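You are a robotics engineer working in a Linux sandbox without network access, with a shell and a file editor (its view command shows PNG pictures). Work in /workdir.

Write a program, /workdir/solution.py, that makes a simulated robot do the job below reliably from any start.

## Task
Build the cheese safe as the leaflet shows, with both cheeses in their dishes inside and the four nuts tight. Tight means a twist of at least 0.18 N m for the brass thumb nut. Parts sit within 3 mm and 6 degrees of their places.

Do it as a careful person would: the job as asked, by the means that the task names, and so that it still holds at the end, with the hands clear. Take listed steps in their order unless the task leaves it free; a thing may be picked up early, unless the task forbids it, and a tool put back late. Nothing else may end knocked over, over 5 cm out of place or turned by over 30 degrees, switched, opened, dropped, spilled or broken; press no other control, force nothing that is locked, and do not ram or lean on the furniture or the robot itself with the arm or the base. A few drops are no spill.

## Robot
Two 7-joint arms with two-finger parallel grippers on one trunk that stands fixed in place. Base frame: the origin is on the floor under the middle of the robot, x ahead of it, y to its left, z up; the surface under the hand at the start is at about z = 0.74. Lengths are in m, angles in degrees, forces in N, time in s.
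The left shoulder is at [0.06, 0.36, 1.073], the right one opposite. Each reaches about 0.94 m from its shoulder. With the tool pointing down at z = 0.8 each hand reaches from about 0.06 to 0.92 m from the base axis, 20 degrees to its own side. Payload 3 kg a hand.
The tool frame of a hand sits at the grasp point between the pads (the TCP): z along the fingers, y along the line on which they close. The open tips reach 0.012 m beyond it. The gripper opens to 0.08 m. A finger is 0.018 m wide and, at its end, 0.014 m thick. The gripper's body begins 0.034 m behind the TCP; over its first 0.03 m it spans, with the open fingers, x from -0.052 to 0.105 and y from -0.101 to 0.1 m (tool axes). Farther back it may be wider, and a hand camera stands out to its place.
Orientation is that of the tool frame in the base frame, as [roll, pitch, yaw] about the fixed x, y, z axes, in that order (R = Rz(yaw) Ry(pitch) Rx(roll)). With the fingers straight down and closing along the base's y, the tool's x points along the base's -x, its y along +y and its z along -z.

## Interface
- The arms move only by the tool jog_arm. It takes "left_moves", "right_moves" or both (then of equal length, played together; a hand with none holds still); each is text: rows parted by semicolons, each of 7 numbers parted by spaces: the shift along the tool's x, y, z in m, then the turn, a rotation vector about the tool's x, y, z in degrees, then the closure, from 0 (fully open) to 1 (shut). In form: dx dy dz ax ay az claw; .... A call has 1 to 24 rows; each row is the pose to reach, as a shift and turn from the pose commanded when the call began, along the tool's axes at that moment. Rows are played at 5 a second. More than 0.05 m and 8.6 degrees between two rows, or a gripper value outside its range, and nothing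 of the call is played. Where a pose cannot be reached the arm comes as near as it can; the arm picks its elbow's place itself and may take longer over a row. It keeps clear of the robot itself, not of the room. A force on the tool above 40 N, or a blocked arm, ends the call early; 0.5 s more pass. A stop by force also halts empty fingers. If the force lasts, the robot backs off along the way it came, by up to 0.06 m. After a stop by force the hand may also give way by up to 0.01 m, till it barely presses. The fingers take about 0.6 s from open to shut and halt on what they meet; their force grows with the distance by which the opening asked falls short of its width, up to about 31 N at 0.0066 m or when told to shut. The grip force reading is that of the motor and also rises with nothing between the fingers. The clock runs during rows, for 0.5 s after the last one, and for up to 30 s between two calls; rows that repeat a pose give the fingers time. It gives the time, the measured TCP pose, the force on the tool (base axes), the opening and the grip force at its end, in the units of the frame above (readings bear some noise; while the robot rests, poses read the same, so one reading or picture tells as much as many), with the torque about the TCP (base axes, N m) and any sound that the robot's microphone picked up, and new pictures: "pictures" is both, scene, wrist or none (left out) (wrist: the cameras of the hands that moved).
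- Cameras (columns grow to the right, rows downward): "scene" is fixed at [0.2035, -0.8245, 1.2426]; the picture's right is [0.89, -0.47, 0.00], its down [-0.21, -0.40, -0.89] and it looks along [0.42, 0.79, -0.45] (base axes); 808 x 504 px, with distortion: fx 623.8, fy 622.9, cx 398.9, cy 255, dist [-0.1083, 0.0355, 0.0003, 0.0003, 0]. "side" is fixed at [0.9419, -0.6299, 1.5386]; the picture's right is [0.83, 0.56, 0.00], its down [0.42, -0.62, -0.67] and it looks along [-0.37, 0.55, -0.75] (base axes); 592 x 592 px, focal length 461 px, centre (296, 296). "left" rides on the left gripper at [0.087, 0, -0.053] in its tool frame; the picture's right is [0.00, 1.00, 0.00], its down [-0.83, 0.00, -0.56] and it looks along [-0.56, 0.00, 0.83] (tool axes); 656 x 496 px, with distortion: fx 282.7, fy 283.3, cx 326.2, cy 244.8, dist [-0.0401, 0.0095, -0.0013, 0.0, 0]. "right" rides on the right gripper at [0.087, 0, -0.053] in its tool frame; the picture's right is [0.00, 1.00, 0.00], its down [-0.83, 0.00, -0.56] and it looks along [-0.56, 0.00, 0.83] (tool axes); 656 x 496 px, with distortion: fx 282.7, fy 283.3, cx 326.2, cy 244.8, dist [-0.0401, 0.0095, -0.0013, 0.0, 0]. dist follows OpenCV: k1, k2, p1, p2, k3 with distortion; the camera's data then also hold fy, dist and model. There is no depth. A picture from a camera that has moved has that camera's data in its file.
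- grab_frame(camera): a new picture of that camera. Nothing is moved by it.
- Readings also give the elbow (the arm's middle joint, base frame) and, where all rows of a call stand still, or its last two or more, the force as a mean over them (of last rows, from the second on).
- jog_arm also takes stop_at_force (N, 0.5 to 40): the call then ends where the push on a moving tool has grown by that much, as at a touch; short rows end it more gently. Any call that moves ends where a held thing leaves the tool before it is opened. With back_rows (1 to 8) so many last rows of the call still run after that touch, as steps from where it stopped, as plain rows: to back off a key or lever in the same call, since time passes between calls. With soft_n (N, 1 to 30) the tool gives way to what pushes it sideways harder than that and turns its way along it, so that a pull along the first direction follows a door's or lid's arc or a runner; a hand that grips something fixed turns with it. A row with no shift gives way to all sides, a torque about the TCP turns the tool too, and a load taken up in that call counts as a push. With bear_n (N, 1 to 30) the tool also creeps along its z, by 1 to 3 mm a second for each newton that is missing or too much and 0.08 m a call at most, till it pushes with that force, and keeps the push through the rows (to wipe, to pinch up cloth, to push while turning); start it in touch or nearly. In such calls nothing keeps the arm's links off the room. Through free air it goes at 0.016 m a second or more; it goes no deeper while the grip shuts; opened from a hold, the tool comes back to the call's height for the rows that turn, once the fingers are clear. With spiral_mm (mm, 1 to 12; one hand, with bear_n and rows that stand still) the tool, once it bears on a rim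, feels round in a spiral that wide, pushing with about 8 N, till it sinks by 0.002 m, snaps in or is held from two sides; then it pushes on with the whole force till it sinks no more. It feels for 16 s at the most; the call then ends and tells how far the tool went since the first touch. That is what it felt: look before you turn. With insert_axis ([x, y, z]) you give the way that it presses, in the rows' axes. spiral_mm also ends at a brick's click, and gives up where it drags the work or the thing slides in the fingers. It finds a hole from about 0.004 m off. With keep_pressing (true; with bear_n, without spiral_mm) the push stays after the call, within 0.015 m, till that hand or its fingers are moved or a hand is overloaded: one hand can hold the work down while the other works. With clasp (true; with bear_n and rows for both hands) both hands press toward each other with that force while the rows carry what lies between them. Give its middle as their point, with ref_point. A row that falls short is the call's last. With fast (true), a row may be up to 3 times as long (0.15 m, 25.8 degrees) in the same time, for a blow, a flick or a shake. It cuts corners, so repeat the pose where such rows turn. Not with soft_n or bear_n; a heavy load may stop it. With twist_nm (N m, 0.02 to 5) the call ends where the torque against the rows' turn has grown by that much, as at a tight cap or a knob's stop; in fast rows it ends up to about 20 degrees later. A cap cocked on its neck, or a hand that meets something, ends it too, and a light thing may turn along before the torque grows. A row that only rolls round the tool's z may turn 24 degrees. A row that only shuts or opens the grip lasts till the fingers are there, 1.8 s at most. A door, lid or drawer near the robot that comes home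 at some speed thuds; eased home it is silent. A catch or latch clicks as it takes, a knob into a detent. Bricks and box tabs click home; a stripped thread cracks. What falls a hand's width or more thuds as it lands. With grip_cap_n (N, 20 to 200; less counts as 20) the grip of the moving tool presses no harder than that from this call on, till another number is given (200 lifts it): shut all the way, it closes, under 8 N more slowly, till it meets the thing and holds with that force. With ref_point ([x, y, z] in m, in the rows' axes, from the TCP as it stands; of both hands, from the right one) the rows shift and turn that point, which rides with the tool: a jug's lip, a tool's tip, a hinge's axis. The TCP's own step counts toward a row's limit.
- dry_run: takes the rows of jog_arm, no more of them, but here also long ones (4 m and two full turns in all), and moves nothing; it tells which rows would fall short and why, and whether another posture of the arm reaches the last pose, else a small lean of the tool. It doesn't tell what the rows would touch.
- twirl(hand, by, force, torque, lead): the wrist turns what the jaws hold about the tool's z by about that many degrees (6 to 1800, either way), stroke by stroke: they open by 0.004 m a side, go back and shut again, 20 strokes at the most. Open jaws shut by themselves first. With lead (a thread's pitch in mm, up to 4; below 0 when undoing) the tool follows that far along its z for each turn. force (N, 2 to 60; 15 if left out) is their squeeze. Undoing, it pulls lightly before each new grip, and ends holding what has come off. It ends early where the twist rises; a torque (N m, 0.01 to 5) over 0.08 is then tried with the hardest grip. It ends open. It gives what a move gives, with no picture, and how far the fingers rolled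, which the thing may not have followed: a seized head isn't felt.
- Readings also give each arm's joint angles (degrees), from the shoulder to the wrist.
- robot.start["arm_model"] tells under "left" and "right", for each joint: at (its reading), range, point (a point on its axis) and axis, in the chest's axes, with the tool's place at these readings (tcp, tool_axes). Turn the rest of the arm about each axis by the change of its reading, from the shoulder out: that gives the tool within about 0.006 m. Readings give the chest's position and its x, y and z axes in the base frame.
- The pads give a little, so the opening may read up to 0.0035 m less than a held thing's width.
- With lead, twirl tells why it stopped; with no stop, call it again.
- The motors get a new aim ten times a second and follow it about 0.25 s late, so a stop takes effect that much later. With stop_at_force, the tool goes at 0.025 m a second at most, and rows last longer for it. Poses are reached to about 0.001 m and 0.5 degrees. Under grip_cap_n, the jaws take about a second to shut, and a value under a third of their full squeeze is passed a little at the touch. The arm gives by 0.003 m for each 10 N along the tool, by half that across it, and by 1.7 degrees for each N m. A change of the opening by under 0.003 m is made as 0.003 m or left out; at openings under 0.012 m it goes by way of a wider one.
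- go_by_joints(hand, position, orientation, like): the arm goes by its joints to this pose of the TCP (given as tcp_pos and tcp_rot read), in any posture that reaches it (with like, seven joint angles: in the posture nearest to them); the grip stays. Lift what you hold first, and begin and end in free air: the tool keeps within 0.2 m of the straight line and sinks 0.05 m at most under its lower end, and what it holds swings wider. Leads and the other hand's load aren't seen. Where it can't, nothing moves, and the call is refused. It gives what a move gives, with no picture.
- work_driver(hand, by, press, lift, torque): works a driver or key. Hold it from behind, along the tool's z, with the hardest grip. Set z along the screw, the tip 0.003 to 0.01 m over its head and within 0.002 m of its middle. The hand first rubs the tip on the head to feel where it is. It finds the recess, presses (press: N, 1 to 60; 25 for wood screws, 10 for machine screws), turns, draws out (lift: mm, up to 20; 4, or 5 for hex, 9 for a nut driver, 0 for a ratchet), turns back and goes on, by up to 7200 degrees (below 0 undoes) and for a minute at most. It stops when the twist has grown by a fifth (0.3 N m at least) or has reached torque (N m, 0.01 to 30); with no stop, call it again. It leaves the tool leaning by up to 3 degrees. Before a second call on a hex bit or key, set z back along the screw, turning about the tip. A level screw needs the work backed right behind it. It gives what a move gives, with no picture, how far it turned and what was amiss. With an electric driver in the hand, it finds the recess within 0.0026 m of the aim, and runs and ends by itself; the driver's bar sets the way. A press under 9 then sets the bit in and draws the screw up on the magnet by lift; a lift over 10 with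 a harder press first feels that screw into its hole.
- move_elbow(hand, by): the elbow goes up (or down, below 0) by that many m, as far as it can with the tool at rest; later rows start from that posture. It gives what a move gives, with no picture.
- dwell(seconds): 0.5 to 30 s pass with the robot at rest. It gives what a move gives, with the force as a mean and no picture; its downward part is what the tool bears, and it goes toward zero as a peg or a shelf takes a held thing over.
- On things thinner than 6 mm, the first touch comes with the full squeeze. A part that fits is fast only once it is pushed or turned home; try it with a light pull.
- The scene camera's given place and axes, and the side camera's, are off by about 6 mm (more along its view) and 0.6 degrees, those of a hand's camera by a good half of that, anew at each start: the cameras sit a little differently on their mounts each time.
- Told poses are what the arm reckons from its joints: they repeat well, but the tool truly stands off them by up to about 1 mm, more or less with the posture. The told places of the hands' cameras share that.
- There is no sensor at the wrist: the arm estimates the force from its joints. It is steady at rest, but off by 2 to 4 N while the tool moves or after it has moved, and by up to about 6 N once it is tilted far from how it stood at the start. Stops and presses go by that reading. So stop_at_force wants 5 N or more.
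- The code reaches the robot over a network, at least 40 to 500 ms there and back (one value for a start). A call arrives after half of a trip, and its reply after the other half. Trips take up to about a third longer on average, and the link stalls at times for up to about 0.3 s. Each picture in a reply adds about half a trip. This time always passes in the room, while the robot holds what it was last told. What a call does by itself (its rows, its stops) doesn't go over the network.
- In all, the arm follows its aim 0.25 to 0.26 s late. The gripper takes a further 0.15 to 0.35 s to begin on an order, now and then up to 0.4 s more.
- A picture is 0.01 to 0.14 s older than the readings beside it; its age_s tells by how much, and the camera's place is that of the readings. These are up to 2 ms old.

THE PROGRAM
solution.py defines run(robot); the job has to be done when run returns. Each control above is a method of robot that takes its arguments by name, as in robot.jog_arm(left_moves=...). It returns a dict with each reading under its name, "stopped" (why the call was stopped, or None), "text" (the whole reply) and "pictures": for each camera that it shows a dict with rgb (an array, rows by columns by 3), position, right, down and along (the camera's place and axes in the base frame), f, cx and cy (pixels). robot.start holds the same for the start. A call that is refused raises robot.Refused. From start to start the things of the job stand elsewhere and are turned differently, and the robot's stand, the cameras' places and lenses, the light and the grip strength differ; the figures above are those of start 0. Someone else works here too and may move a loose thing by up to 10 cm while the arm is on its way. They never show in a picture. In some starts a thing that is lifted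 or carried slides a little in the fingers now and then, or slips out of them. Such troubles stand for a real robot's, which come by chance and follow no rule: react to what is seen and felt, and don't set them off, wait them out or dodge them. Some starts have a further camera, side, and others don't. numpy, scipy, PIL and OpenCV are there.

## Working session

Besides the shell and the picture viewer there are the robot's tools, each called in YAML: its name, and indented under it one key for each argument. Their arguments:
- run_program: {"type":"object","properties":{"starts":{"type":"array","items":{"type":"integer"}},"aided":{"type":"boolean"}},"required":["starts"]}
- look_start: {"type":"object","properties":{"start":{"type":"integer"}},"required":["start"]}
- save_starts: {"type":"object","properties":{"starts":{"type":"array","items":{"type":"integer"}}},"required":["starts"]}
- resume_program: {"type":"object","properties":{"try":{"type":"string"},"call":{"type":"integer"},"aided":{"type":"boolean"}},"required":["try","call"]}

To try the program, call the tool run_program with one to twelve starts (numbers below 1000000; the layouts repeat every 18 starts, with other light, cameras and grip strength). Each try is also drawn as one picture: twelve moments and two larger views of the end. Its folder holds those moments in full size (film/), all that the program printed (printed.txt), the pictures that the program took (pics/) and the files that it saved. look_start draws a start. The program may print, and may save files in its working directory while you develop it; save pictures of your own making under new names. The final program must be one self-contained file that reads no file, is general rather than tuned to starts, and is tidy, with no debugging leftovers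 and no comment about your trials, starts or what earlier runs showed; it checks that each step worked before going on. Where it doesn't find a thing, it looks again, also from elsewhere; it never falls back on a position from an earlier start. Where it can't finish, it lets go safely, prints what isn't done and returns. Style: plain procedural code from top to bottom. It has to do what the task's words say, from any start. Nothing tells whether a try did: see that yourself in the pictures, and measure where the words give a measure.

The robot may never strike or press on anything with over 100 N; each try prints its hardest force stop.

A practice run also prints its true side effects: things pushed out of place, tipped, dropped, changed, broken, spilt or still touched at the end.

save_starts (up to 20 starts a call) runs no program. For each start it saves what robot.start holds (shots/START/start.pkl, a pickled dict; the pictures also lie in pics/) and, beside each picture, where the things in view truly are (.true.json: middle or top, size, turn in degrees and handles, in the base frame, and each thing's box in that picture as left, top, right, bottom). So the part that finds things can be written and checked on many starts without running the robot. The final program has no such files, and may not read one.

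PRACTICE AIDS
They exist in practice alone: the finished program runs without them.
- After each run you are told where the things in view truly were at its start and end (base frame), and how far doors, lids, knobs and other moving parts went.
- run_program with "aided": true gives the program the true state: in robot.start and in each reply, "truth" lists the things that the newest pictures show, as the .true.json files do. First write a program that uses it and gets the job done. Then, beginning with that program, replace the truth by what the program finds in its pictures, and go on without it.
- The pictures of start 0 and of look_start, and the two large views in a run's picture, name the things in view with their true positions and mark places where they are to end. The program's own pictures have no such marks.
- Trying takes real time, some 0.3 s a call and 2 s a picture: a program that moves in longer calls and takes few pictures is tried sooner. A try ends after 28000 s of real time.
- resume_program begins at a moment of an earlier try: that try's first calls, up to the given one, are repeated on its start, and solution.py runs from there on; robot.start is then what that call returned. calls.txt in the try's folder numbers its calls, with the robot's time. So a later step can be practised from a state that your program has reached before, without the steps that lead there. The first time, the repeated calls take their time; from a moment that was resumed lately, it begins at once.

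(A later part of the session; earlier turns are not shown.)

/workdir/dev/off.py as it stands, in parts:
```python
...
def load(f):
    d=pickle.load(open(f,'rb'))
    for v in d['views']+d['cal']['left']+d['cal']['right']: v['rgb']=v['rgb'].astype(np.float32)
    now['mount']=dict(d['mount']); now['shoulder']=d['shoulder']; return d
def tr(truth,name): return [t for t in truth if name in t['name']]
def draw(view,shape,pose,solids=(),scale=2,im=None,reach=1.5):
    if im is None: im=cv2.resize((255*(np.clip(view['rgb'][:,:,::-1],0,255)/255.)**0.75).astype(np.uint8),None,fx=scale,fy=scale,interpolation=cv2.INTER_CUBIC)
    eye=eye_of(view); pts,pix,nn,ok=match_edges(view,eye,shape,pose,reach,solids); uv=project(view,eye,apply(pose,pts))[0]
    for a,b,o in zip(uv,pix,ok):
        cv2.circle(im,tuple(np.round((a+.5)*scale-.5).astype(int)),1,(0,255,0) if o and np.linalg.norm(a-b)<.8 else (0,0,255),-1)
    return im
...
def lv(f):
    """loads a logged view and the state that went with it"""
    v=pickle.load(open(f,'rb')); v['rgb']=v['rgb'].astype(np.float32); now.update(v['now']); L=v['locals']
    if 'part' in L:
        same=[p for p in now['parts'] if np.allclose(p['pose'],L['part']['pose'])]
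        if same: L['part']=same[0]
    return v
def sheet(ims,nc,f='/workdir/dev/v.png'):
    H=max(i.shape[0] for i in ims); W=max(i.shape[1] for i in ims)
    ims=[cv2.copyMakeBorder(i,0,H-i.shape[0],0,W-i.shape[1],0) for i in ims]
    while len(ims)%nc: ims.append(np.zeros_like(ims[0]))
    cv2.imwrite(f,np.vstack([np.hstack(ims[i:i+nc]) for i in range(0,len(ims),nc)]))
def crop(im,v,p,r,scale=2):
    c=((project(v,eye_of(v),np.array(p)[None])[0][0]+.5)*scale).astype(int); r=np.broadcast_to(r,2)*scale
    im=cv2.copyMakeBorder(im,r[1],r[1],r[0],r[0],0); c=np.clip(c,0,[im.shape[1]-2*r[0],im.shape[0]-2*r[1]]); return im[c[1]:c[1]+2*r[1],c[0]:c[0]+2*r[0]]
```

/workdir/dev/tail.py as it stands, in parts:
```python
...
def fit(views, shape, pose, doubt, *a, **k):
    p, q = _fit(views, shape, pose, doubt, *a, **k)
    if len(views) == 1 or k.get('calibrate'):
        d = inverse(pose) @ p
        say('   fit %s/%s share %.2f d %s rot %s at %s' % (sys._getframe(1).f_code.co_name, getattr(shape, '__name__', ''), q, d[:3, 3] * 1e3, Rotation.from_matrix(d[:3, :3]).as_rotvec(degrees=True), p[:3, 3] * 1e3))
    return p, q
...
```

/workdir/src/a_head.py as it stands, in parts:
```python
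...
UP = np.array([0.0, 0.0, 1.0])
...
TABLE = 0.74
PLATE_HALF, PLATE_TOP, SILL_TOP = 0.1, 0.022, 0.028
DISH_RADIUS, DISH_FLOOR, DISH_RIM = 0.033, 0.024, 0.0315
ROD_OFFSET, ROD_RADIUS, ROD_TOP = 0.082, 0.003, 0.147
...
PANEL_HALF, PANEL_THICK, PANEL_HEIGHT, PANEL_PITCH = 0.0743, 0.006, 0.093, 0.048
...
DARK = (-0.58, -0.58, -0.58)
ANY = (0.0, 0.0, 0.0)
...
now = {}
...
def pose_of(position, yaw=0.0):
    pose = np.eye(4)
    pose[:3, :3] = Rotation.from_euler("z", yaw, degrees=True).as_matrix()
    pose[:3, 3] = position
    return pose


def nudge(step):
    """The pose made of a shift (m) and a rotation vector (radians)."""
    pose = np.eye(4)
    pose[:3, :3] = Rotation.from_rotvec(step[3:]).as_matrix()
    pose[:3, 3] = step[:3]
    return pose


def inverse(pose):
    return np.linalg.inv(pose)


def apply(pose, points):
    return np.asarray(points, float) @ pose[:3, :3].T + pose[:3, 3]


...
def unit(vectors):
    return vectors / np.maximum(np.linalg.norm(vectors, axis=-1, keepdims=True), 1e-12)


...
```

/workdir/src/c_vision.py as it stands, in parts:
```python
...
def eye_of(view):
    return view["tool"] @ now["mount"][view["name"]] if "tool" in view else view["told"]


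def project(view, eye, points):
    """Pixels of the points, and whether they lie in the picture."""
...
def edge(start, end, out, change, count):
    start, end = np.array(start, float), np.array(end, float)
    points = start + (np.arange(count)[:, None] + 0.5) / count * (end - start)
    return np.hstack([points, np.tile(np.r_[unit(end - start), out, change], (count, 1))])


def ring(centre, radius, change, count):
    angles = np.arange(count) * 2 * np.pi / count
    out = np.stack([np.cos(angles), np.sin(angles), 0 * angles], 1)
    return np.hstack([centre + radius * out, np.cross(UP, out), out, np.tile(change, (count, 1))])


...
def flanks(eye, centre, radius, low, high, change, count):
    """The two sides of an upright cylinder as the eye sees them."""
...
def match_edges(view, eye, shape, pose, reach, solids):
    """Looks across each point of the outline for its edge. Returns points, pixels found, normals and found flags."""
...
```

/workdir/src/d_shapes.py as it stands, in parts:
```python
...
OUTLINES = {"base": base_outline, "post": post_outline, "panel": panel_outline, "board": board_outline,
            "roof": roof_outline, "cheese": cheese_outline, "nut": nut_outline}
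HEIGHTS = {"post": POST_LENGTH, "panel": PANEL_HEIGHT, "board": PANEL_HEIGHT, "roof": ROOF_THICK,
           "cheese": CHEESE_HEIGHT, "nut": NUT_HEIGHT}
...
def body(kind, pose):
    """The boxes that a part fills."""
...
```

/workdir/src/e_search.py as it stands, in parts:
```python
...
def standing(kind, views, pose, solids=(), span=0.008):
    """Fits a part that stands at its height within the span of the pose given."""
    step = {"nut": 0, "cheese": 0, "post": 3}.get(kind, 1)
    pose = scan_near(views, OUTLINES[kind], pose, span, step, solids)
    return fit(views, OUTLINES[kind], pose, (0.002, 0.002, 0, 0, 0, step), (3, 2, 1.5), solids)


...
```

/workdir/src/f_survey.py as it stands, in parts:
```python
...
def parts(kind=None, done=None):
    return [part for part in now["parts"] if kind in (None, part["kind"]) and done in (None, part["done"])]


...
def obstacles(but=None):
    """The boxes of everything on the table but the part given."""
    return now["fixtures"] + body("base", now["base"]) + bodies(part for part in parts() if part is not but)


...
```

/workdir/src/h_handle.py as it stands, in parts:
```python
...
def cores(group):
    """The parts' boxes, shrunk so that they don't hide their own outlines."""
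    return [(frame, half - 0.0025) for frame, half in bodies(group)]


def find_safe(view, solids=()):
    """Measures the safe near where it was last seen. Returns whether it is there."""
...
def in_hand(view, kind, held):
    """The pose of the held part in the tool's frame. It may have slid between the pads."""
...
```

```bash
cd /workdir && cat > dev/x11.py <<'E'
exec(open('/workdir/dev/off.py').read())
ims=[]
for r,c in (('015_start0',46),('015_start1',69),('015_start10',36),('015_start3',57),('015_start3',73),('015_start0',53)):
    v=lv('/workdir/runs/%s/v%03d.pkl'%(r,c)); L=v['locals']
    p0=L['part']['pose'] if v['caller']=='take' else v['tool']
    t=min(tr(v['truth'],'cured'),key=lambda t:np.linalg.norm(np.array(t['centre'])-p0[:3,3]))
    p=pose_of(np.array(t['centre'])+.019*UP)
    im=draw(v,cheese_outline,p,(),3); ims.append(cv2.resize(crop(im,v,t['centre'],(95,95) if v['caller']=='take' else 130,3),(480,480),interpolation=cv2.INTER_AREA))
sheet(ims,3)
E
python3 dev/x11.py
```

```text
(no output)
```

View /workdir/dev/v.png

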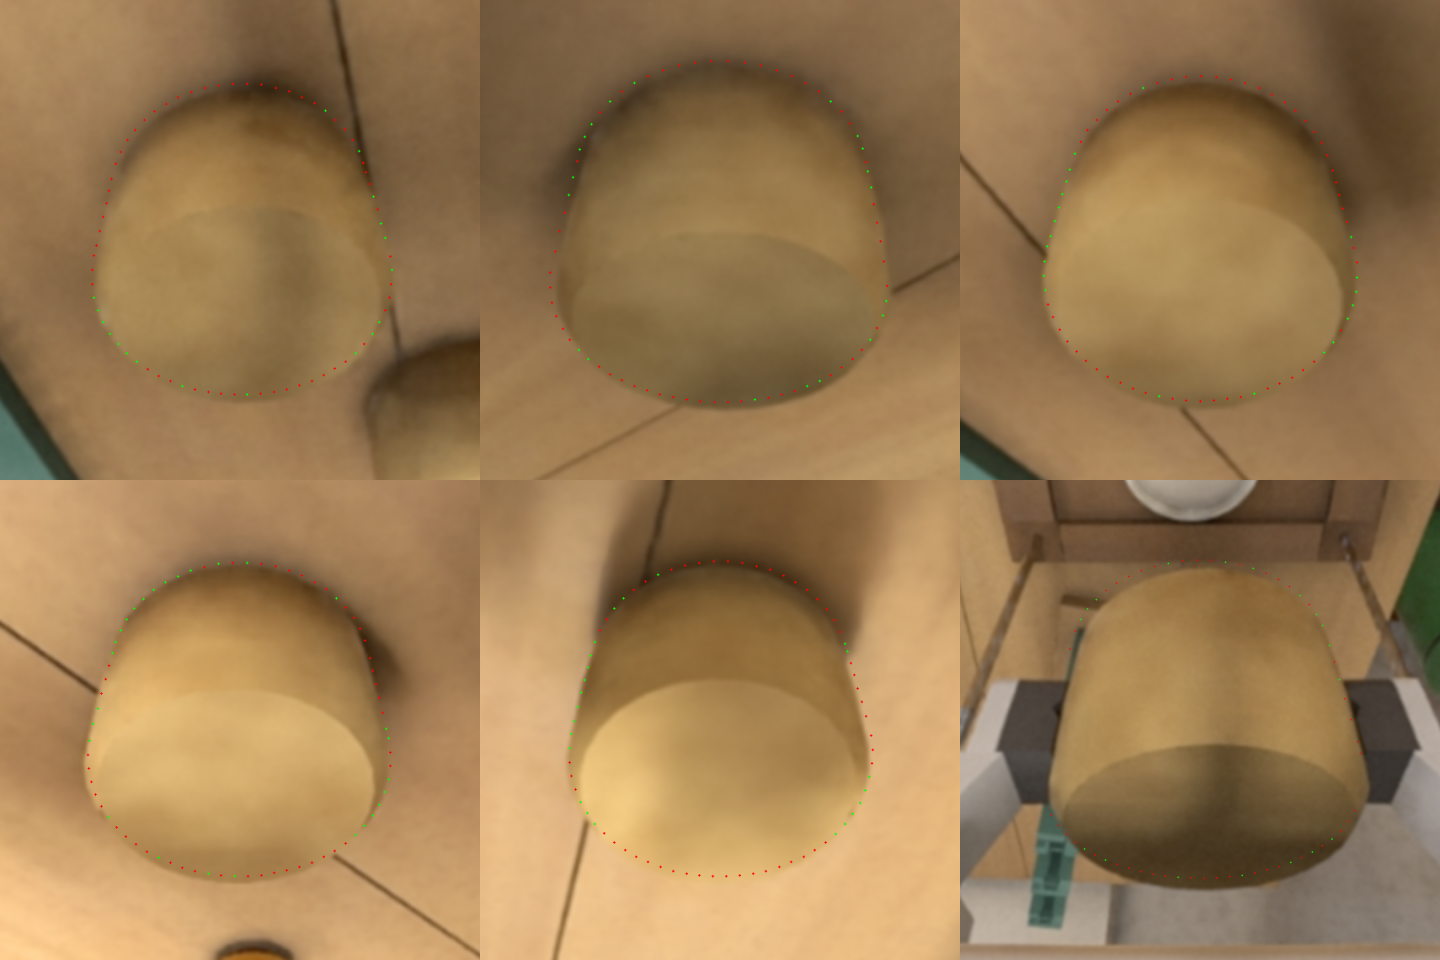

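```bash
cd /workdir && cat > dev/x12.py <<'E'
exec(open('/workdir/dev/off.py').read())
from scipy.optimize import minimize
V=[]
for f in sorted(glob.glob('/workdir/runs/015*/v*.pkl')):
    v=lv(f); L=v['locals']
    if L.get('kind')!='cheese' or v['caller'] not in('take','put'): continue
    p0=L['part']['pose'] if v['caller']=='take' else v['tool']
    t=min(tr(v['truth'],'cured'),key=lambda t:np.linalg.norm(np.array(t['centre'])-p0[:3,3]))
    v['told']=eye_of(v); v['T']=v.pop('tool'); v.pop('now'); V.append((v,pose_of(np.array(t['centre'])+.019*UP)))
def mk(rt,c,R,cb,rb):
    prof=np.array([(0,0),(rt,0),(R,-c),(R,cb-.038),(rb,-.038),(0,-.038)])
    def shape(eye):
        out=[]
        for i in range(1,5):
            o=ring((0,0,prof[i,1]),prof[i,0],ANY,60)
            seen=[]
            for a,b in ((i-1,i),(i,i+1)):
                d=prof[b]-prof[a]; n=-d[1]*o[:,6:9]+d[0]*UP
                seen.append(((eye-o[:,:3])*n).sum(1)>0)
            out.append(o[(seen[0]!=seen[1])|(i==1)])
        return np.vstack(out+[flanks(eye,(0,0),R,cb-.038,-c,ANY,6)])
    return shape
def ev(shape,show=False):
    S=[];E=[]
    for v,p in V:
        q,s=fit([v],shape,p,(.002,.002,.0005,0,0,0),(4,2,1.5)); S.append(s); E.append(v['T'][:3,:3].T@(q-p)[:3,3]*1e3)
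        if show: print(v['caller'],'%.2f'%s,E[-1])
    return np.mean(S),np.mean(E,0),np.std(E,0)
print('old',ev(cheese_outline))
best=np.array([24.5,5,27.5,5,24.5])
bs=ev(mk(*best/1e3)); print(best,bs)
for it in range(3):
  for i in range(5):
    for d in (np.array([.5,1,.25,1,.5])[i]*k/(1+it//2) for k in (1,-1)):
        while True:
            c=best.copy(); c[i]+=d; s=ev(mk(*c/1e3))
            if s[0]>bs[0]: best,bs=c,s
            else: break
  print(best,bs)
ev(mk(*best/1e3),True)
E
python3 dev/x12.py
```

```text
old (np.float64(0.642919625386967), array([-1.0778,  0.0598, -0.2144]), array([0.6723, 0.442 , 0.2251]))
[24.5  5.  27.5  5.  24.5] (np.float64(0.6380671272980559), array([-1.4835, -0.0046,  0.0012]), array([0.4185, 0.4705, 0.3355]))
[24.   5.  27.5  4.  24.5] (np.float64(0.7214265876516186), array([-1.2265,  0.1059, -0.3058]), array([0.5699, 0.4823, 0.2234]))
[24.   5.  27.5  4.  24.5] (np.float64(0.7214265876516186), array([-1.2265,  0.1059, -0.3058]), array([0.5699, 0.4823, 0.2234]))
[24.25  4.5  27.5   4.   24.5 ] (np.float64(0.7346550165616328), array([-1.4543,  0.0774, -0.0958]), array([0.5571, 0.488 , 0.2697]))
take 0.83 [-1.6689  0.4119 -0.1428]
put 0.35 [-0.3004  0.4146  0.0568]
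take 0.86 [-1.96    0.2036  0.003 ]
put 0.40 [-1.4416  0.084   0.036 ]
take 0.81 [-1.9078  0.3765 -0.0454]
put 0.31 [-0.0911 -0.4411 -0.0829]
take 0.77 [-1.8602  1.1306  0.0314]
take 0.82 [-1.5232  0.8184  0.2367]
put 0.77 [-1.4081  0.2677  0.012 ]
take 0.86 [-1.5685 -0.1873 -0.1604]
put 0.87 [-1.4448 -0.0406 -0.0365]
take 0.86 [-1.2085 -0.5152 -0.3588]
put 0.45 [-2.0844 -0.4964  0.3731]
take 0.88 [-1.9837 -0.2302 -0.0136]
take 0.88 [-0.8549 -0.5484 -0.3784]
put 0.78 [-1.247   0.6872 -0.9204]
take 0.96 [-1.4194 -0.5234 -0.0217]
put 0.76 [-2.2045 -0.0191 -0.3121]
```

```bash
cd /workdir && python3 dev/x10.py nut 015_start0 015_start1 015_start3 2>&1 | cut -c1-170 | head -44; python3 dev/x10.py post 015_start0 015_start10 2>&1 | cut -c1-170 | grep -v sits | head -30
```

```text
015_start0 255 take right share 0.76 err(tool) [-1.7859  0.4808] [0.027, 0.027, 0.016]
015_start0 262 put fitted [-1.1942  0.4687  7.5563] true [1.4909 0.0355 7.0026] tilt 0
015_start0 267 put fitted [-1.6851  0.666   7.8756] true [2.0167 0.3396 7.0191] tilt 1
015_start0 275 sits true in base [ 82.1246 -82.4715 146.    ] err(tool) [0.0626 0.4555] base err [-1.1068 -0.0273]
015_start0 284 sits true in base [ 81.1569 -82.8828 140.    ] err(tool) [0.9584 0.8182] base err [0.0335 1.5524]
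015_start0 286 take right share 0.81 err(tool) [-2.044   0.4045] [0.027, 0.027, 0.016]
015_start0 293 put fitted [0.0206 0.4198 6.5763] true [2.1958 0.1422 7.7005] tilt 0
015_start0 299 sits true in base [ 82.8828  81.1569 146.    ] err(tool) [0.8715 0.8385] base err [-0.7465  0.124 ]
015_start0 308 sits true in base [ 82.8828  81.1569 140.    ] err(tool) [0.6327 1.0964] base err [-1.0393 -0.3409]
015_start0 312 take left share 0.81 err(tool) [-5.3762 -0.7963] [0.027, 0.027, 0.016]
015_start0 319 put fitted [3.6974 0.1265 7.167 ] true [5.4747 0.4192 6.4916] tilt 0
015_start0 324 put fitted [3.5875 0.1205 7.2084] true [ 6.6639 -0.1371  7.4474] tilt 0
015_start0 332 sits true in base [-81.1569  82.8828 146.    ] err(tool) [-0.8086  0.8858] base err [-0.0138  0.4704]
015_start0 341 sits true in base [-81.7999  82.394  140.    ] err(tool) [-0.2012  0.3983] base err [0.0454 0.2061]
015_start0 345 take right share 0.84 err(tool) [-4.8138  1.6141] [0.027, 0.027, 0.016]
015_start0 352 put fitted [2.2963 0.2233 8.6491] true [ 5.8804 -0.1845  8.4402] tilt 0
015_start0 357 put fitted [2.0445 0.3559 8.8449] true [5.6912 0.2763 7.8857] tilt 0
015_start0 365 sits true in base [-81.3954 -81.8523 146.    ] err(tool) [ 0.651  -0.1666] base err [-0.6356  0.0603]
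015_start0 374 sits true in base [-82.3843 -81.1285 140.    ] err(tool) [-0.4615 -0.821 ] base err [-1.3007 -0.4157]
015_start1 26 take left share 0.81 err(tool) [-1.3436  0.2559] [0.027, 0.027, 0.016]
015_start1 239 take right share 0.81 err(tool) [-2.6917 -1.0537] [0.027, 0.027, 0.016]
015_start1 246 put fitted [-1.1373 -0.1729  6.5757] true [0.7692 1.4618 7.5975] tilt 1
015_start1 251 put fitted [-1.2195 -0.3432  4.8607] true [-0.9449  0.252   7.089 ] tilt 6
015_start1 257 sits true in base [ 81.9223 -82.4787 146.    ] err(tool) [0.463 0.062] base err [ 1.1063 -0.7289]
015_start1 266 sits true in base [ 80.7639 -83.2899 140.    ] err(tool) [1.7366 0.4981] base err [ 0.7598 -0.96  ]
015_start1 269 take left share 0.72 err(tool) [-1.8355  0.574 ] [0.027, 0.027, 0.016]
015_start1 276 put fitted [-0.6742  0.2469  6.4599] true [0.9037 0.0456 7.0001] tilt 0
015_start1 282 sits true in base [ 82.4787  81.9223 146.    ] err(tool) [-0.0685  0.4801] base err [-0.3092  0.1047]
015_start1 291 sits true in base [ 81.4939  82.096  140.    ] err(tool) [ 0.1885 -0.5206] base err [-0.3821  0.5317]
015_start1 293 take left share 0.78 err(tool) [-2.1073  0.7035] [0.027, 0.027, 0.016]
015_start1 300 put fitted [-0.659   0.3481  7.4488] true [ 2.5985 -0.2145  7.7963] tilt 0
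015_start1 306 sits true in base [-82.096   81.4939 146.    ] err(tool) [-0.5379 -0.0471] base err [-0.9937  0.0082]
015_start1 315 sits true in base [-82.096   81.4939 140.    ] err(tool) [-0.5225 -0.263 ] base err [-0.4365  0.0248]
015_start1 317 take left share 0.71 err(tool) [-1.5279  0.752 ] [0.027, 0.027, 0.016]
015_start1 324 put fitted [-0.548   0.2142  6.3729] true [1.0075 0.0082 7.0018] tilt 0
015_start1 330 sits true in base [-81.4939 -82.096  146.    ] err(tool) [-0.082   0.5058] base err [0.0849 0.1264]
015_start1 340 sits true in base [-82.305  -80.9375 140.    ] err(tool) [-0.1221 -1.1294] base err [ 0.5107 -0.4645]
015_start0 77 take left share 0.90 err(tool) [-0.7545  0.3336] [0.024, 0.024, 0.1]
015_start0 84 put fitted [-0.5317 -0.5206 44.126 ] true [ 0.1505 -0.9772 45.7982] tilt 0
015_start0 93 take left share 1.00 err(tool) [-1.1081  0.1707] [0.024, 0.024, 0.1]
015_start0 95 take left share 1.00 err(tool) [-1.6599  0.1203] [0.024, 0.024, 0.1]
015_start0 102 put fitted [ 0.1659 -0.1067 43.8686] true [ 0.7693  0.3575 45.005 ] tilt 1
015_start0 111 take left share 1.00 err(tool) [-1.1242 -0.6801] [0.024, 0.024, 0.1]
015_start0 113 take left share 1.00 err(tool) [-0.8735 -0.5803] [0.024, 0.024, 0.1]
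015_start0 120 put fitted [ 0.8009 -0.2658 43.9662] true [ 1.5031 -0.1275 44.6998] tilt 0
015_start0 129 take left share 1.00 err(tool) [-1.8744 -0.003 ] [0.024, 0.024, 0.1]
015_start0 131 take left share 1.00 err(tool) [-0.8577 -0.1083] [0.024, 0.024, 0.1]
015_start0 139 put fitted [ 0.3642 -0.109  43.8222] true [ 0.6844  0.0257 44.8989] tilt 0
015_start10 67 take left share 0.80 err(tool) [-1.4724  0.4587] [0.024, 0.024, 0.1]
015_start10 74 put fitted [ 1.022  -0.0275 44.6591] true [ 2.9297 -0.2655 45.5921] tilt 1
015_start10 83 take left share 1.00 err(tool) [-0.6441 -0.288 ] [0.024, 0.024, 0.1]
015_start10 85 take left share 1.00 err(tool) [-0.2269 -0.1349] [0.024, 0.024, 0.1]
015_start10 92 put fitted [-0.676  -0.0461 44.5114] true [ 0.0269 -0.5714 44.7993] tilt 0
015_start10 101 take left share 1.00 err(tool) [-0.8531  0.4515] [0.024, 0.024, 0.1]
015_start10 103 take left share 1.00 err(tool) [-0.7305  0.6581] [0.024, 0.024, 0.1]
015_start10 110 put fitted [-0.4639 -0.305  44.3995] true [ 1.2502 -0.6337 44.9959] tilt 1
015_start10 119 take left share 1.00 err(tool) [-11.6156   0.2998] [0.024, 0.024, 0.1]
015_start10 121 take left share 1.00 err(tool) [9.1934 0.0369] [0.024, 0.024, 0.1]
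015_start10 129 put fitted [-9.0822 -0.3942 45.7346] true [-8.3261 -0.3561 46.495 ] tilt 1
```

```bash
cd /workdir && cat > dev/x13.py <<'E'
exec(open('/workdir/dev/off.py').read())
ims=[]
for r,c in (('015_start0',46),('015_start1',48),('015_start10',36),('015_start0',262),('015_start1',276),('015_start0',255)):
    v=lv('/workdir/runs/%s/v%03d.pkl'%(r,c)); S=6
    im=cv2.resize((255*(np.clip(v['rgb'][:,:,::-1],0,255)/255.)**0.55).astype(np.uint8),None,fx=S,fy=S,interpolation=cv2.INTER_CUBIC)
    half=v['solids'][1][0]; half=(inverse(v['tool'])@half)[1,3]-.008
    P=[(x,s*(half+y),z) for s in(1,-1) for x in(.009,-.009) for y in (0,.014) for z in (.012,-.006)]
    if v['caller']=='put' or c==255:
        t=min(tr(v['truth'],'nut'),key=lambda t:np.linalg.norm(np.array(t['centre'])-v['tool'][:3,3]))
        im=draw(v,nut_outline,pose_of(np.array(t['centre'])+.008*UP),(),S,im)
    for u in project(v,eye_of(v),apply(v['tool'],P))[0]: cv2.circle(im,tuple(np.round((u+.5)*S-.5).astype(int)),3,(255,255,0),-1)
    ims.append(crop(im,v,apply(v['tool'],(0,half+.005,.003) if c<100 else (0,0,.006)) if c!=255 else t['centre'],(45,40) if c!=262 and c!=276 else (55,50),S))
sheet(ims,3)
E
python3 dev/x13.py
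```

```text
(no output)
```

View /workdir/dev/v.png

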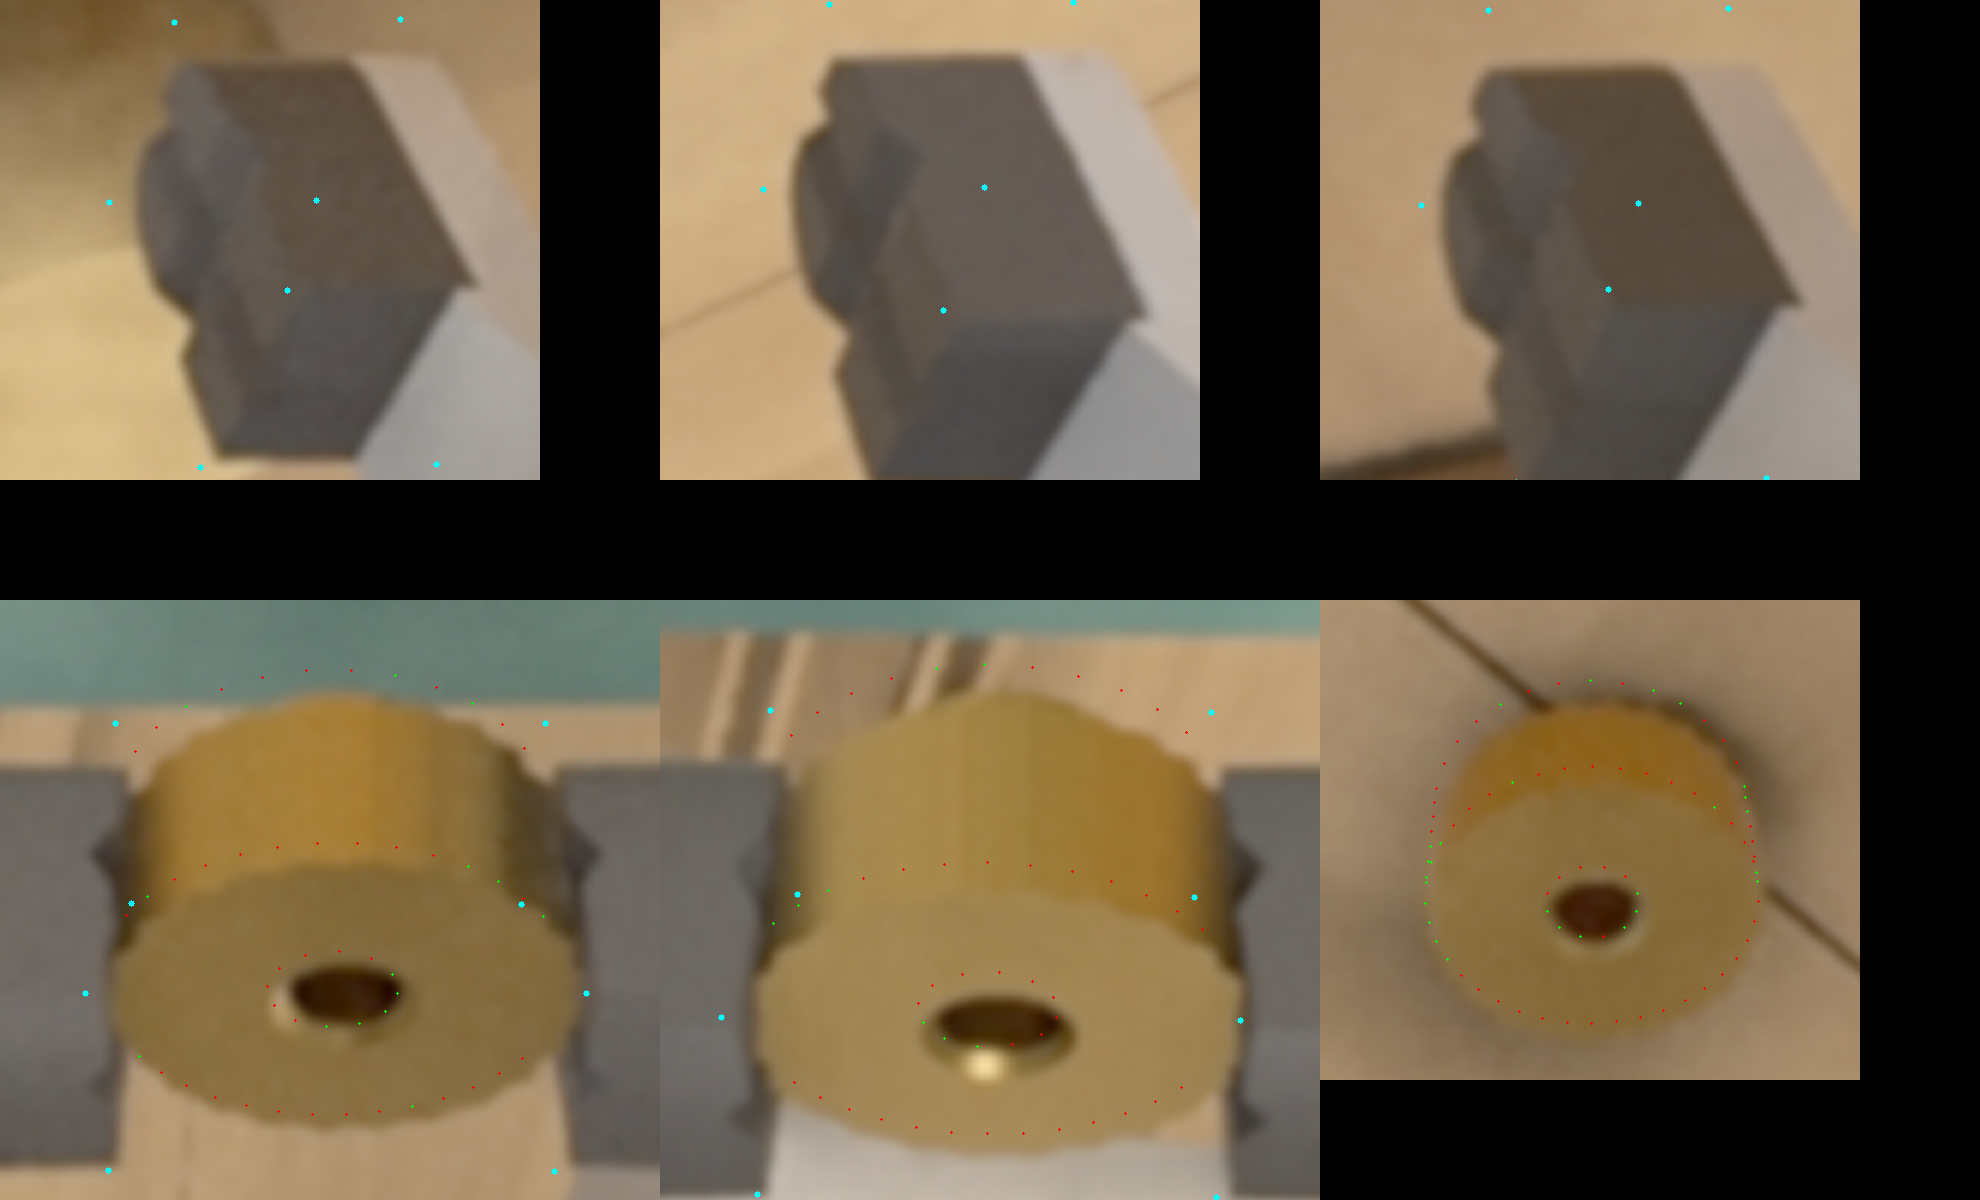

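```bash
cd /workdir && cat > dev/x14.py <<'E'
exec(open('/workdir/dev/off.py').read())
from scipy.optimize import least_squares
from scipy.sparse import lil_matrix
NAME={'post':'post','panel':'gauze','roof':'roof','nut':'nut'}
obs=[]; cams={}
for r in ('015_start0','015_start1','015_start10','015_start3'):
  for f in sorted(glob.glob('/workdir/runs/%s/v*.pkl'%r)):
    v=lv(f); L=v['locals']; k=L.get('kind'); T=v['truth']
    if v['caller'] not in ('take','put','sits','slide_base') or not T: continue
    cam=cams.setdefault((r,v['name']),(len(cams),now['mount'][v['name']].copy(),inverse(v['tool'])@v['told']))[0]
    eye=eye_of(v); small={q:v[q] for q in('focal','centre','dist')}; small['rgb']=np.empty((496,656,0))
    def add(kind,shape,p,sol,tp):
        pts,pix,nn,ok=match_edges(v,eye,shape,p,1.5,sol)
        if ok.sum()>30: obs.append(dict(kind=kind,cam=cam,view=small,eye=eye,pose=p,pts=pts[ok],pix=pix[ok],nn=nn[ok],true=tp,tag=(r,v['call'],v['caller'])))
    sol=[]
    if k in('post','panel') and v['caller'] in('take','put'):
        now['reply']={}
        p,q=standing(k,[v],L['part']['pose'],obstacles(L['part'])) if v['caller']=='take' else (v['tool']@in_hand(v,k,L['plan']['held']),1)
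        c=apply(p,(0,0,-HEIGHTS[k]/2)); ts=tr(T,NAME[k])
        if ts and q>.7:
            t=min(ts,key=lambda t:np.linalg.norm(t['centre']-c))
            if np.linalg.norm(t['centre']-c)<.005: add(k,OUTLINES[k],p,obstacles(L['part']) if v['caller']=='take' else [],np.array(t['centre']))
    b=tr(T,'safe base')
    if b and v['caller']!='take' and k in(None,'cheese','post'):
        if v['caller']=='put': sol=body(k,v['tool']@L['plan']['held'])
        if v['caller']=='sits': sol=cores([L['part']])
        if find_safe(v,sol): add('base',base_outline,now['base'],sol+cores(parts(done=True)),np.r_[b[0]['centre'][:2],TABLE])
pickle.dump((obs,cams),open('/tmp/obs.pkl','wb')); print(len(obs),len(cams))
E
python3 dev/x14.py
cat > dev/x15.py <<'E'
exec(open('/workdir/dev/off.py').read())
from scipy.optimize import least_squares
from scipy.sparse import lil_matrix
obs,cams=pickle.load(open('/tmp/obs.pkl','rb')); nc=len(cams)
names=['rimz','rimr','dishx','plate','platez','rod','rodr','post','postlen','panelx','panely','panelz','f','k1']; ns=len(names)
for o in obs:
    P=o['pts']; D=np.zeros((ns,)+P.shape)
    if o['kind']=='base':
        rim=np.abs(P[:,2]-DISH_RIM)<1e-4; pl=np.abs(P[:,2]-PLATE_TOP)<1e-4; rod=P[:,2]>.1
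        D[0,rim,2]=1; c=np.sign(P[:,:1])*[DISH_RADIUS,0,0]; D[1,rim]=unit((P-c)*(1,1,0))[rim]; D[2,rim,0]=np.sign(P[rim,0])
        D[3,pl]=(P*(1,1,0)/.1)[pl]; D[4,pl,2]=1; c=np.sign(P)*(1,1,0); D[5,rod]=c[rod]; D[6,rod]=unit((P-c*ROD_OFFSET)*(1,1,0))[rod]
    if o['kind']=='post': D[7]=P*(1,1,0)/.012; D[8,:,2]=(P[:,2]+.05)/.1
    if o['kind']=='panel': D[9,:,0]=P[:,0]/PANEL_HALF; D[10,:,1]=P[:,1]/.003; D[11,:,2]=(P[:,2]+.0465)/.093
    o['D']=D
sp=np.array([2]*12+[float(sys.argv[1])]*2)
def res(x):
    s=x[:ns]; m=x[ns:ns+6*nc].reshape(-1,6); ps=x[ns+6*nc:].reshape(-1,6); R=[s/sp,(m/[5,5,5,10,10,10]).ravel()]
    for o,p in zip(obs,ps):
        pose=o['pose']@nudge(p*1e-3); v=dict(o['view']); v['focal']=v['focal']*(1+s[12]*1e-3); v['dist']=np.array(v['dist'])+[s[13]*1e-3,0,0,0,0]
        e=((project(v,o['eye']@nudge(m[o['cam']]*1e-3),apply(pose,o['pts']+np.tensordot(s*1e-3,o['D'],1)))[0]-o['pix'])*o['nn']).sum(1)
        e=e/np.sqrt(1+(e/.5)**2)/.3*min(1,(30/len(e))**.5)
        c=apply(pose,(0,0,0 if o['kind']=='base' else -HEIGHTS[o['kind']]/2))
        R+=[e,(c-o['true'])*1e3/.55,pose[2,:2]/(.001 if o['kind']=='base' else .01)]
    return np.concatenate(R)
n=ns+6*nc+6*len(obs); x=np.zeros(n); S=lil_matrix((len(res(x)),n)); i=ns+6*nc; S[np.arange(i),np.arange(i)]=1
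for j,o in enumerate(obs):
    l=len(o['pts'])+5; S[i:i+l,:ns]=1; S[i:i+l,ns+6*o['cam']:ns+6*o['cam']+6]=1; S[i:i+l,ns+6*nc+6*j:ns+6*nc+6*j+6]=1; i+=l
r=least_squares(res,x,jac_sparsity=S,diff_step=None,x_scale='jac',max_nfev=40); x=r.x
np.set_printoptions(precision=2)
print('cost',.5*(res(0*x)**2).sum(),r.cost,dict(zip(names,x[:ns].round(2).tolist())))
M={}
for k,(i,m0,told) in cams.items():
    m=m0@nudge(x[ns+6*i:ns+6*i+6]*1e-3); M[k]=m
    print(k,sum(o['cam']==i and o['kind']!='base' for o in obs),'shift',(m-m0)[:3,3]*1e3,'rot',np.degrees(x[ns+6*i+3:ns+6*i+6]*1e-3),'vs told',(m-told)[:3,3]*1e3,Rotation.from_matrix(told[:3,:3].T@m[:3,:3]).as_rotvec(degrees=True))
pickle.dump(M,open('/tmp/M.pkl','wb'))
E
time python3 dev/x15.py 0.01; python3 dev/x15.py 20
```

```text
121 8
cost 1270.9365315617124 791.2636485369404 {'rimz': -1.83, 'rimr': -0.05, 'dishx': -0.03, 'plate': 0.1, 'platez': -1.95, 'rod': -0.2, 'rodr': -0.07, 'post': -0.13, 'postlen': -0.58, 'panelx': -0.23, 'panely': -0.07, 'panelz': -1.19, 'f': -0.0, 'k1': 0.0}
('015_start0', 'left') 17 shift [-0.17  0.57  2.02] rot [-0.   -0.18  0.09] vs told [-2.71  0.5  -2.6 ] [-0.19 -0.16  0.16]
('015_start0', 'right') 0 shift [-0.01 -0.37  1.15] rot [0.24 0.19 0.12] vs told [ 3.59 -2.29 -0.56] [-0.16  0.05  0.14]
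('015_start1', 'left') 0 shift [-0.36 -0.54  1.76] rot [0.1  0.01 0.27] vs told [0.82 3.03 6.47] [-0.25 -0.17 -0.  ]
('015_start1', 'right') 16 shift [-0.46  1.4   2.84] rot [-0.07 -0.14 -0.03] vs told [-6.01 -2.51  5.59] [-0.41  0.11  0.06]
('015_start10', 'left') 11 shift [-0.03 -0.77  1.59] rot [ 0.06  0.19 -0.17] vs told [-3.09  0.9   2.43] [ 0.06  0.03 -0.32]
('015_start10', 'right') 0 shift [-0.08  0.7   1.66] rot [ 0.1  -0.04  0.06] vs told [-5.19  0.79  2.28] [ 0.15 -0.01 -0.14]
('015_start3', 'left') 17 shift [-0.29  0.77  1.72] rot [ 0.1  -0.17  0.02] vs told [ 1.44 -0.83 -0.68] [-0.05  0.22  0.07]
('015_start3', 'right') 0 shift [-1.19 -0.79  1.76] rot [0.12 0.06 0.03] vs told [3.84 3.23 3.6 ] [-0.12  0.26 -0.06]
cost 1270.9365315617124 787.4806253869042 {'rimz': -2.14, 'rimr': 0.06, 'dishx': 0.07, 'plate': 0.41, 'platez': -2.24, 'rod': -0.06, 'rodr': -0.07, 'post': -0.11, 'postlen': -0.42, 'panelx': -0.13, 'panely': -0.08, 'panelz': -0.84, 'f': -2.93, 'k1': -0.33}
('015_start0', 'left') 17 shift [-0.27  0.51  2.16] rot [-0.01 -0.15  0.06] vs told [-2.81  0.44 -2.46] [-0.2  -0.14  0.13]
('015_start0', 'right') 0 shift [-0.05 -0.33  1.29] rot [0.22 0.18 0.1 ] vs told [ 3.54 -2.26 -0.41] [-0.18  0.05  0.12]
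('015_start1', 'left') 0 shift [-0.41 -0.57  1.9 ] rot [0.08 0.02 0.27] vs told [0.77 2.99 6.61] [-0.27 -0.17 -0.  ]
('015_start1', 'right') 16 shift [-0.56  1.38  2.95] rot [-0.07 -0.13 -0.05] vs told [-6.11 -2.53  5.71] [-0.42  0.11  0.04]
('015_start10', 'left') 11 shift [-0.12 -0.76  1.72] rot [ 0.05  0.19 -0.18] vs told [-3.18  0.91  2.56] [ 0.05  0.03 -0.32]
('015_start10', 'right') 0 shift [-0.12  0.67  1.81] rot [ 0.08 -0.04  0.07] vs told [-5.24  0.77  2.43] [ 0.13 -0.01 -0.13]
('015_start3', 'left') 17 shift [-0.37  0.8   1.86] rot [ 0.09 -0.18  0.05] vs told [ 1.36 -0.81 -0.54] [-0.06  0.21  0.09]
('015_start3', 'right') 0 shift [-1.27 -0.81  1.89] rot [0.11 0.07 0.04] vs told [3.76 3.21 3.74] [-0.13  0.26 -0.06]
real	0m28.490s
user	0m30.245s
sys	0m0.162s
```

```bash
cd /workdir && cat > dev/x16.py <<'E'
exec(open('/workdir/dev/off.py').read())
M=pickle.load(open('/tmp/M.pkl','rb'))
def lines(half,zt,zb,yb):
    L=[]
    for s in (1,-1):
        L+=[edge((.009,s*(half+.003),zt),(.009,s*(half+.009),zt),UP,DARK,8),edge((-.009,s*(half+.003),zb),(-.009,s*(half+.008),zb),-UP,DARK,8),edge((.009,s*(half+yb),zt-.002),(.009,s*(half+yb),-.005),(0,s,0),DARK,12)]
    return L
for (r,h),m in M.items():
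    R=[]
    for f in sorted(glob.glob('/workdir/runs/%s/v*.pkl'%r))[:12]:
        v=lv(f)
        if v['name']!=h or v['call']>22: continue
        now['mount'][h]=m; half=(inverse(v['tool'])@v['solids'][1][0])[1,3]-.008; v['solids']=[]; eye=eye_of(v); row=[]
        for i,l in enumerate(lines(half,.0105,-.007,.0105)):
            pts,pix,nn,ok=match_edges(v,eye,lambda e:l,v['tool'],6,())
            u0=project(v,eye,apply(v['tool'],pts))[0]; u1=project(v,eye,apply(v['tool'],pts+.001*l[:len(pts),6:9]))[0]
            row.append(np.median((((pix-u0)*nn).sum(1)/((u1-u0)*nn).sum(1))[ok]) if ok.any() else np.nan)
        R.append(row)
    np.set_printoptions(precision=2); print(r,h,len(R),np.nanmedian(R,0),np.nanstd(R,0),m[:3,3]*1e3)
E
python3 dev/x16.py
```

```text
015_start0 left 5 [-0.93 -1.97 -1.54 -0.85 -2.08 -1.49] [0.01 1.25 0.06 0.12 0.02 0.01] [ 83.59   0.96 -56.76]
015_start0 right 5 [ 0.26 -0.75 -0.3   0.17 -0.87 -1.67] [0.15 0.42 0.02 0.03 1.11 0.04] [ 89.02  -2.59 -55.41]
015_start1 left 5 [-0.39 -0.44 -1.67  0.13 -1.07 -1.19] [0.12 0.65 0.04 0.08 0.53 0.01] [ 86.75   2.38 -47.44]
015_start1 right 5 [-0.86 -0.03 -1.05 -0.93 -0.42  0.38] [0.08 1.16 0.02 0.85 0.5  0.61] [ 81.08  -2.02 -49.  ]
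015_start10 left 5 [-0.54 -0.7  -1.21 -0.75  0.11 -1.4 ] [0.3  0.56 0.07 0.04 0.75 0.01] [ 84.71   0.36 -51.84]
015_start10 right 5 [-0.84 -0.99 -0.77 -0.7  -0.55 -1.91] [0.09 1.05 0.01 0.07 0.46 0.02] [ 82.45   1.16 -52.83]
015_start3 left 5 [-0.94 -1.92 -1.47 -0.77 -1.98 -1.4 ] [0.13 0.62 0.09 0.06 0.04 0.01] [ 87.62  -0.2  -54.94]
015_start3 right 5 [-1.49 -1.23 -2.03 -1.42 -1.3  -1.46] [0.02 0.01 0.01 0.2  0.76 0.04] [ 90.51   2.44 -51.06]
```

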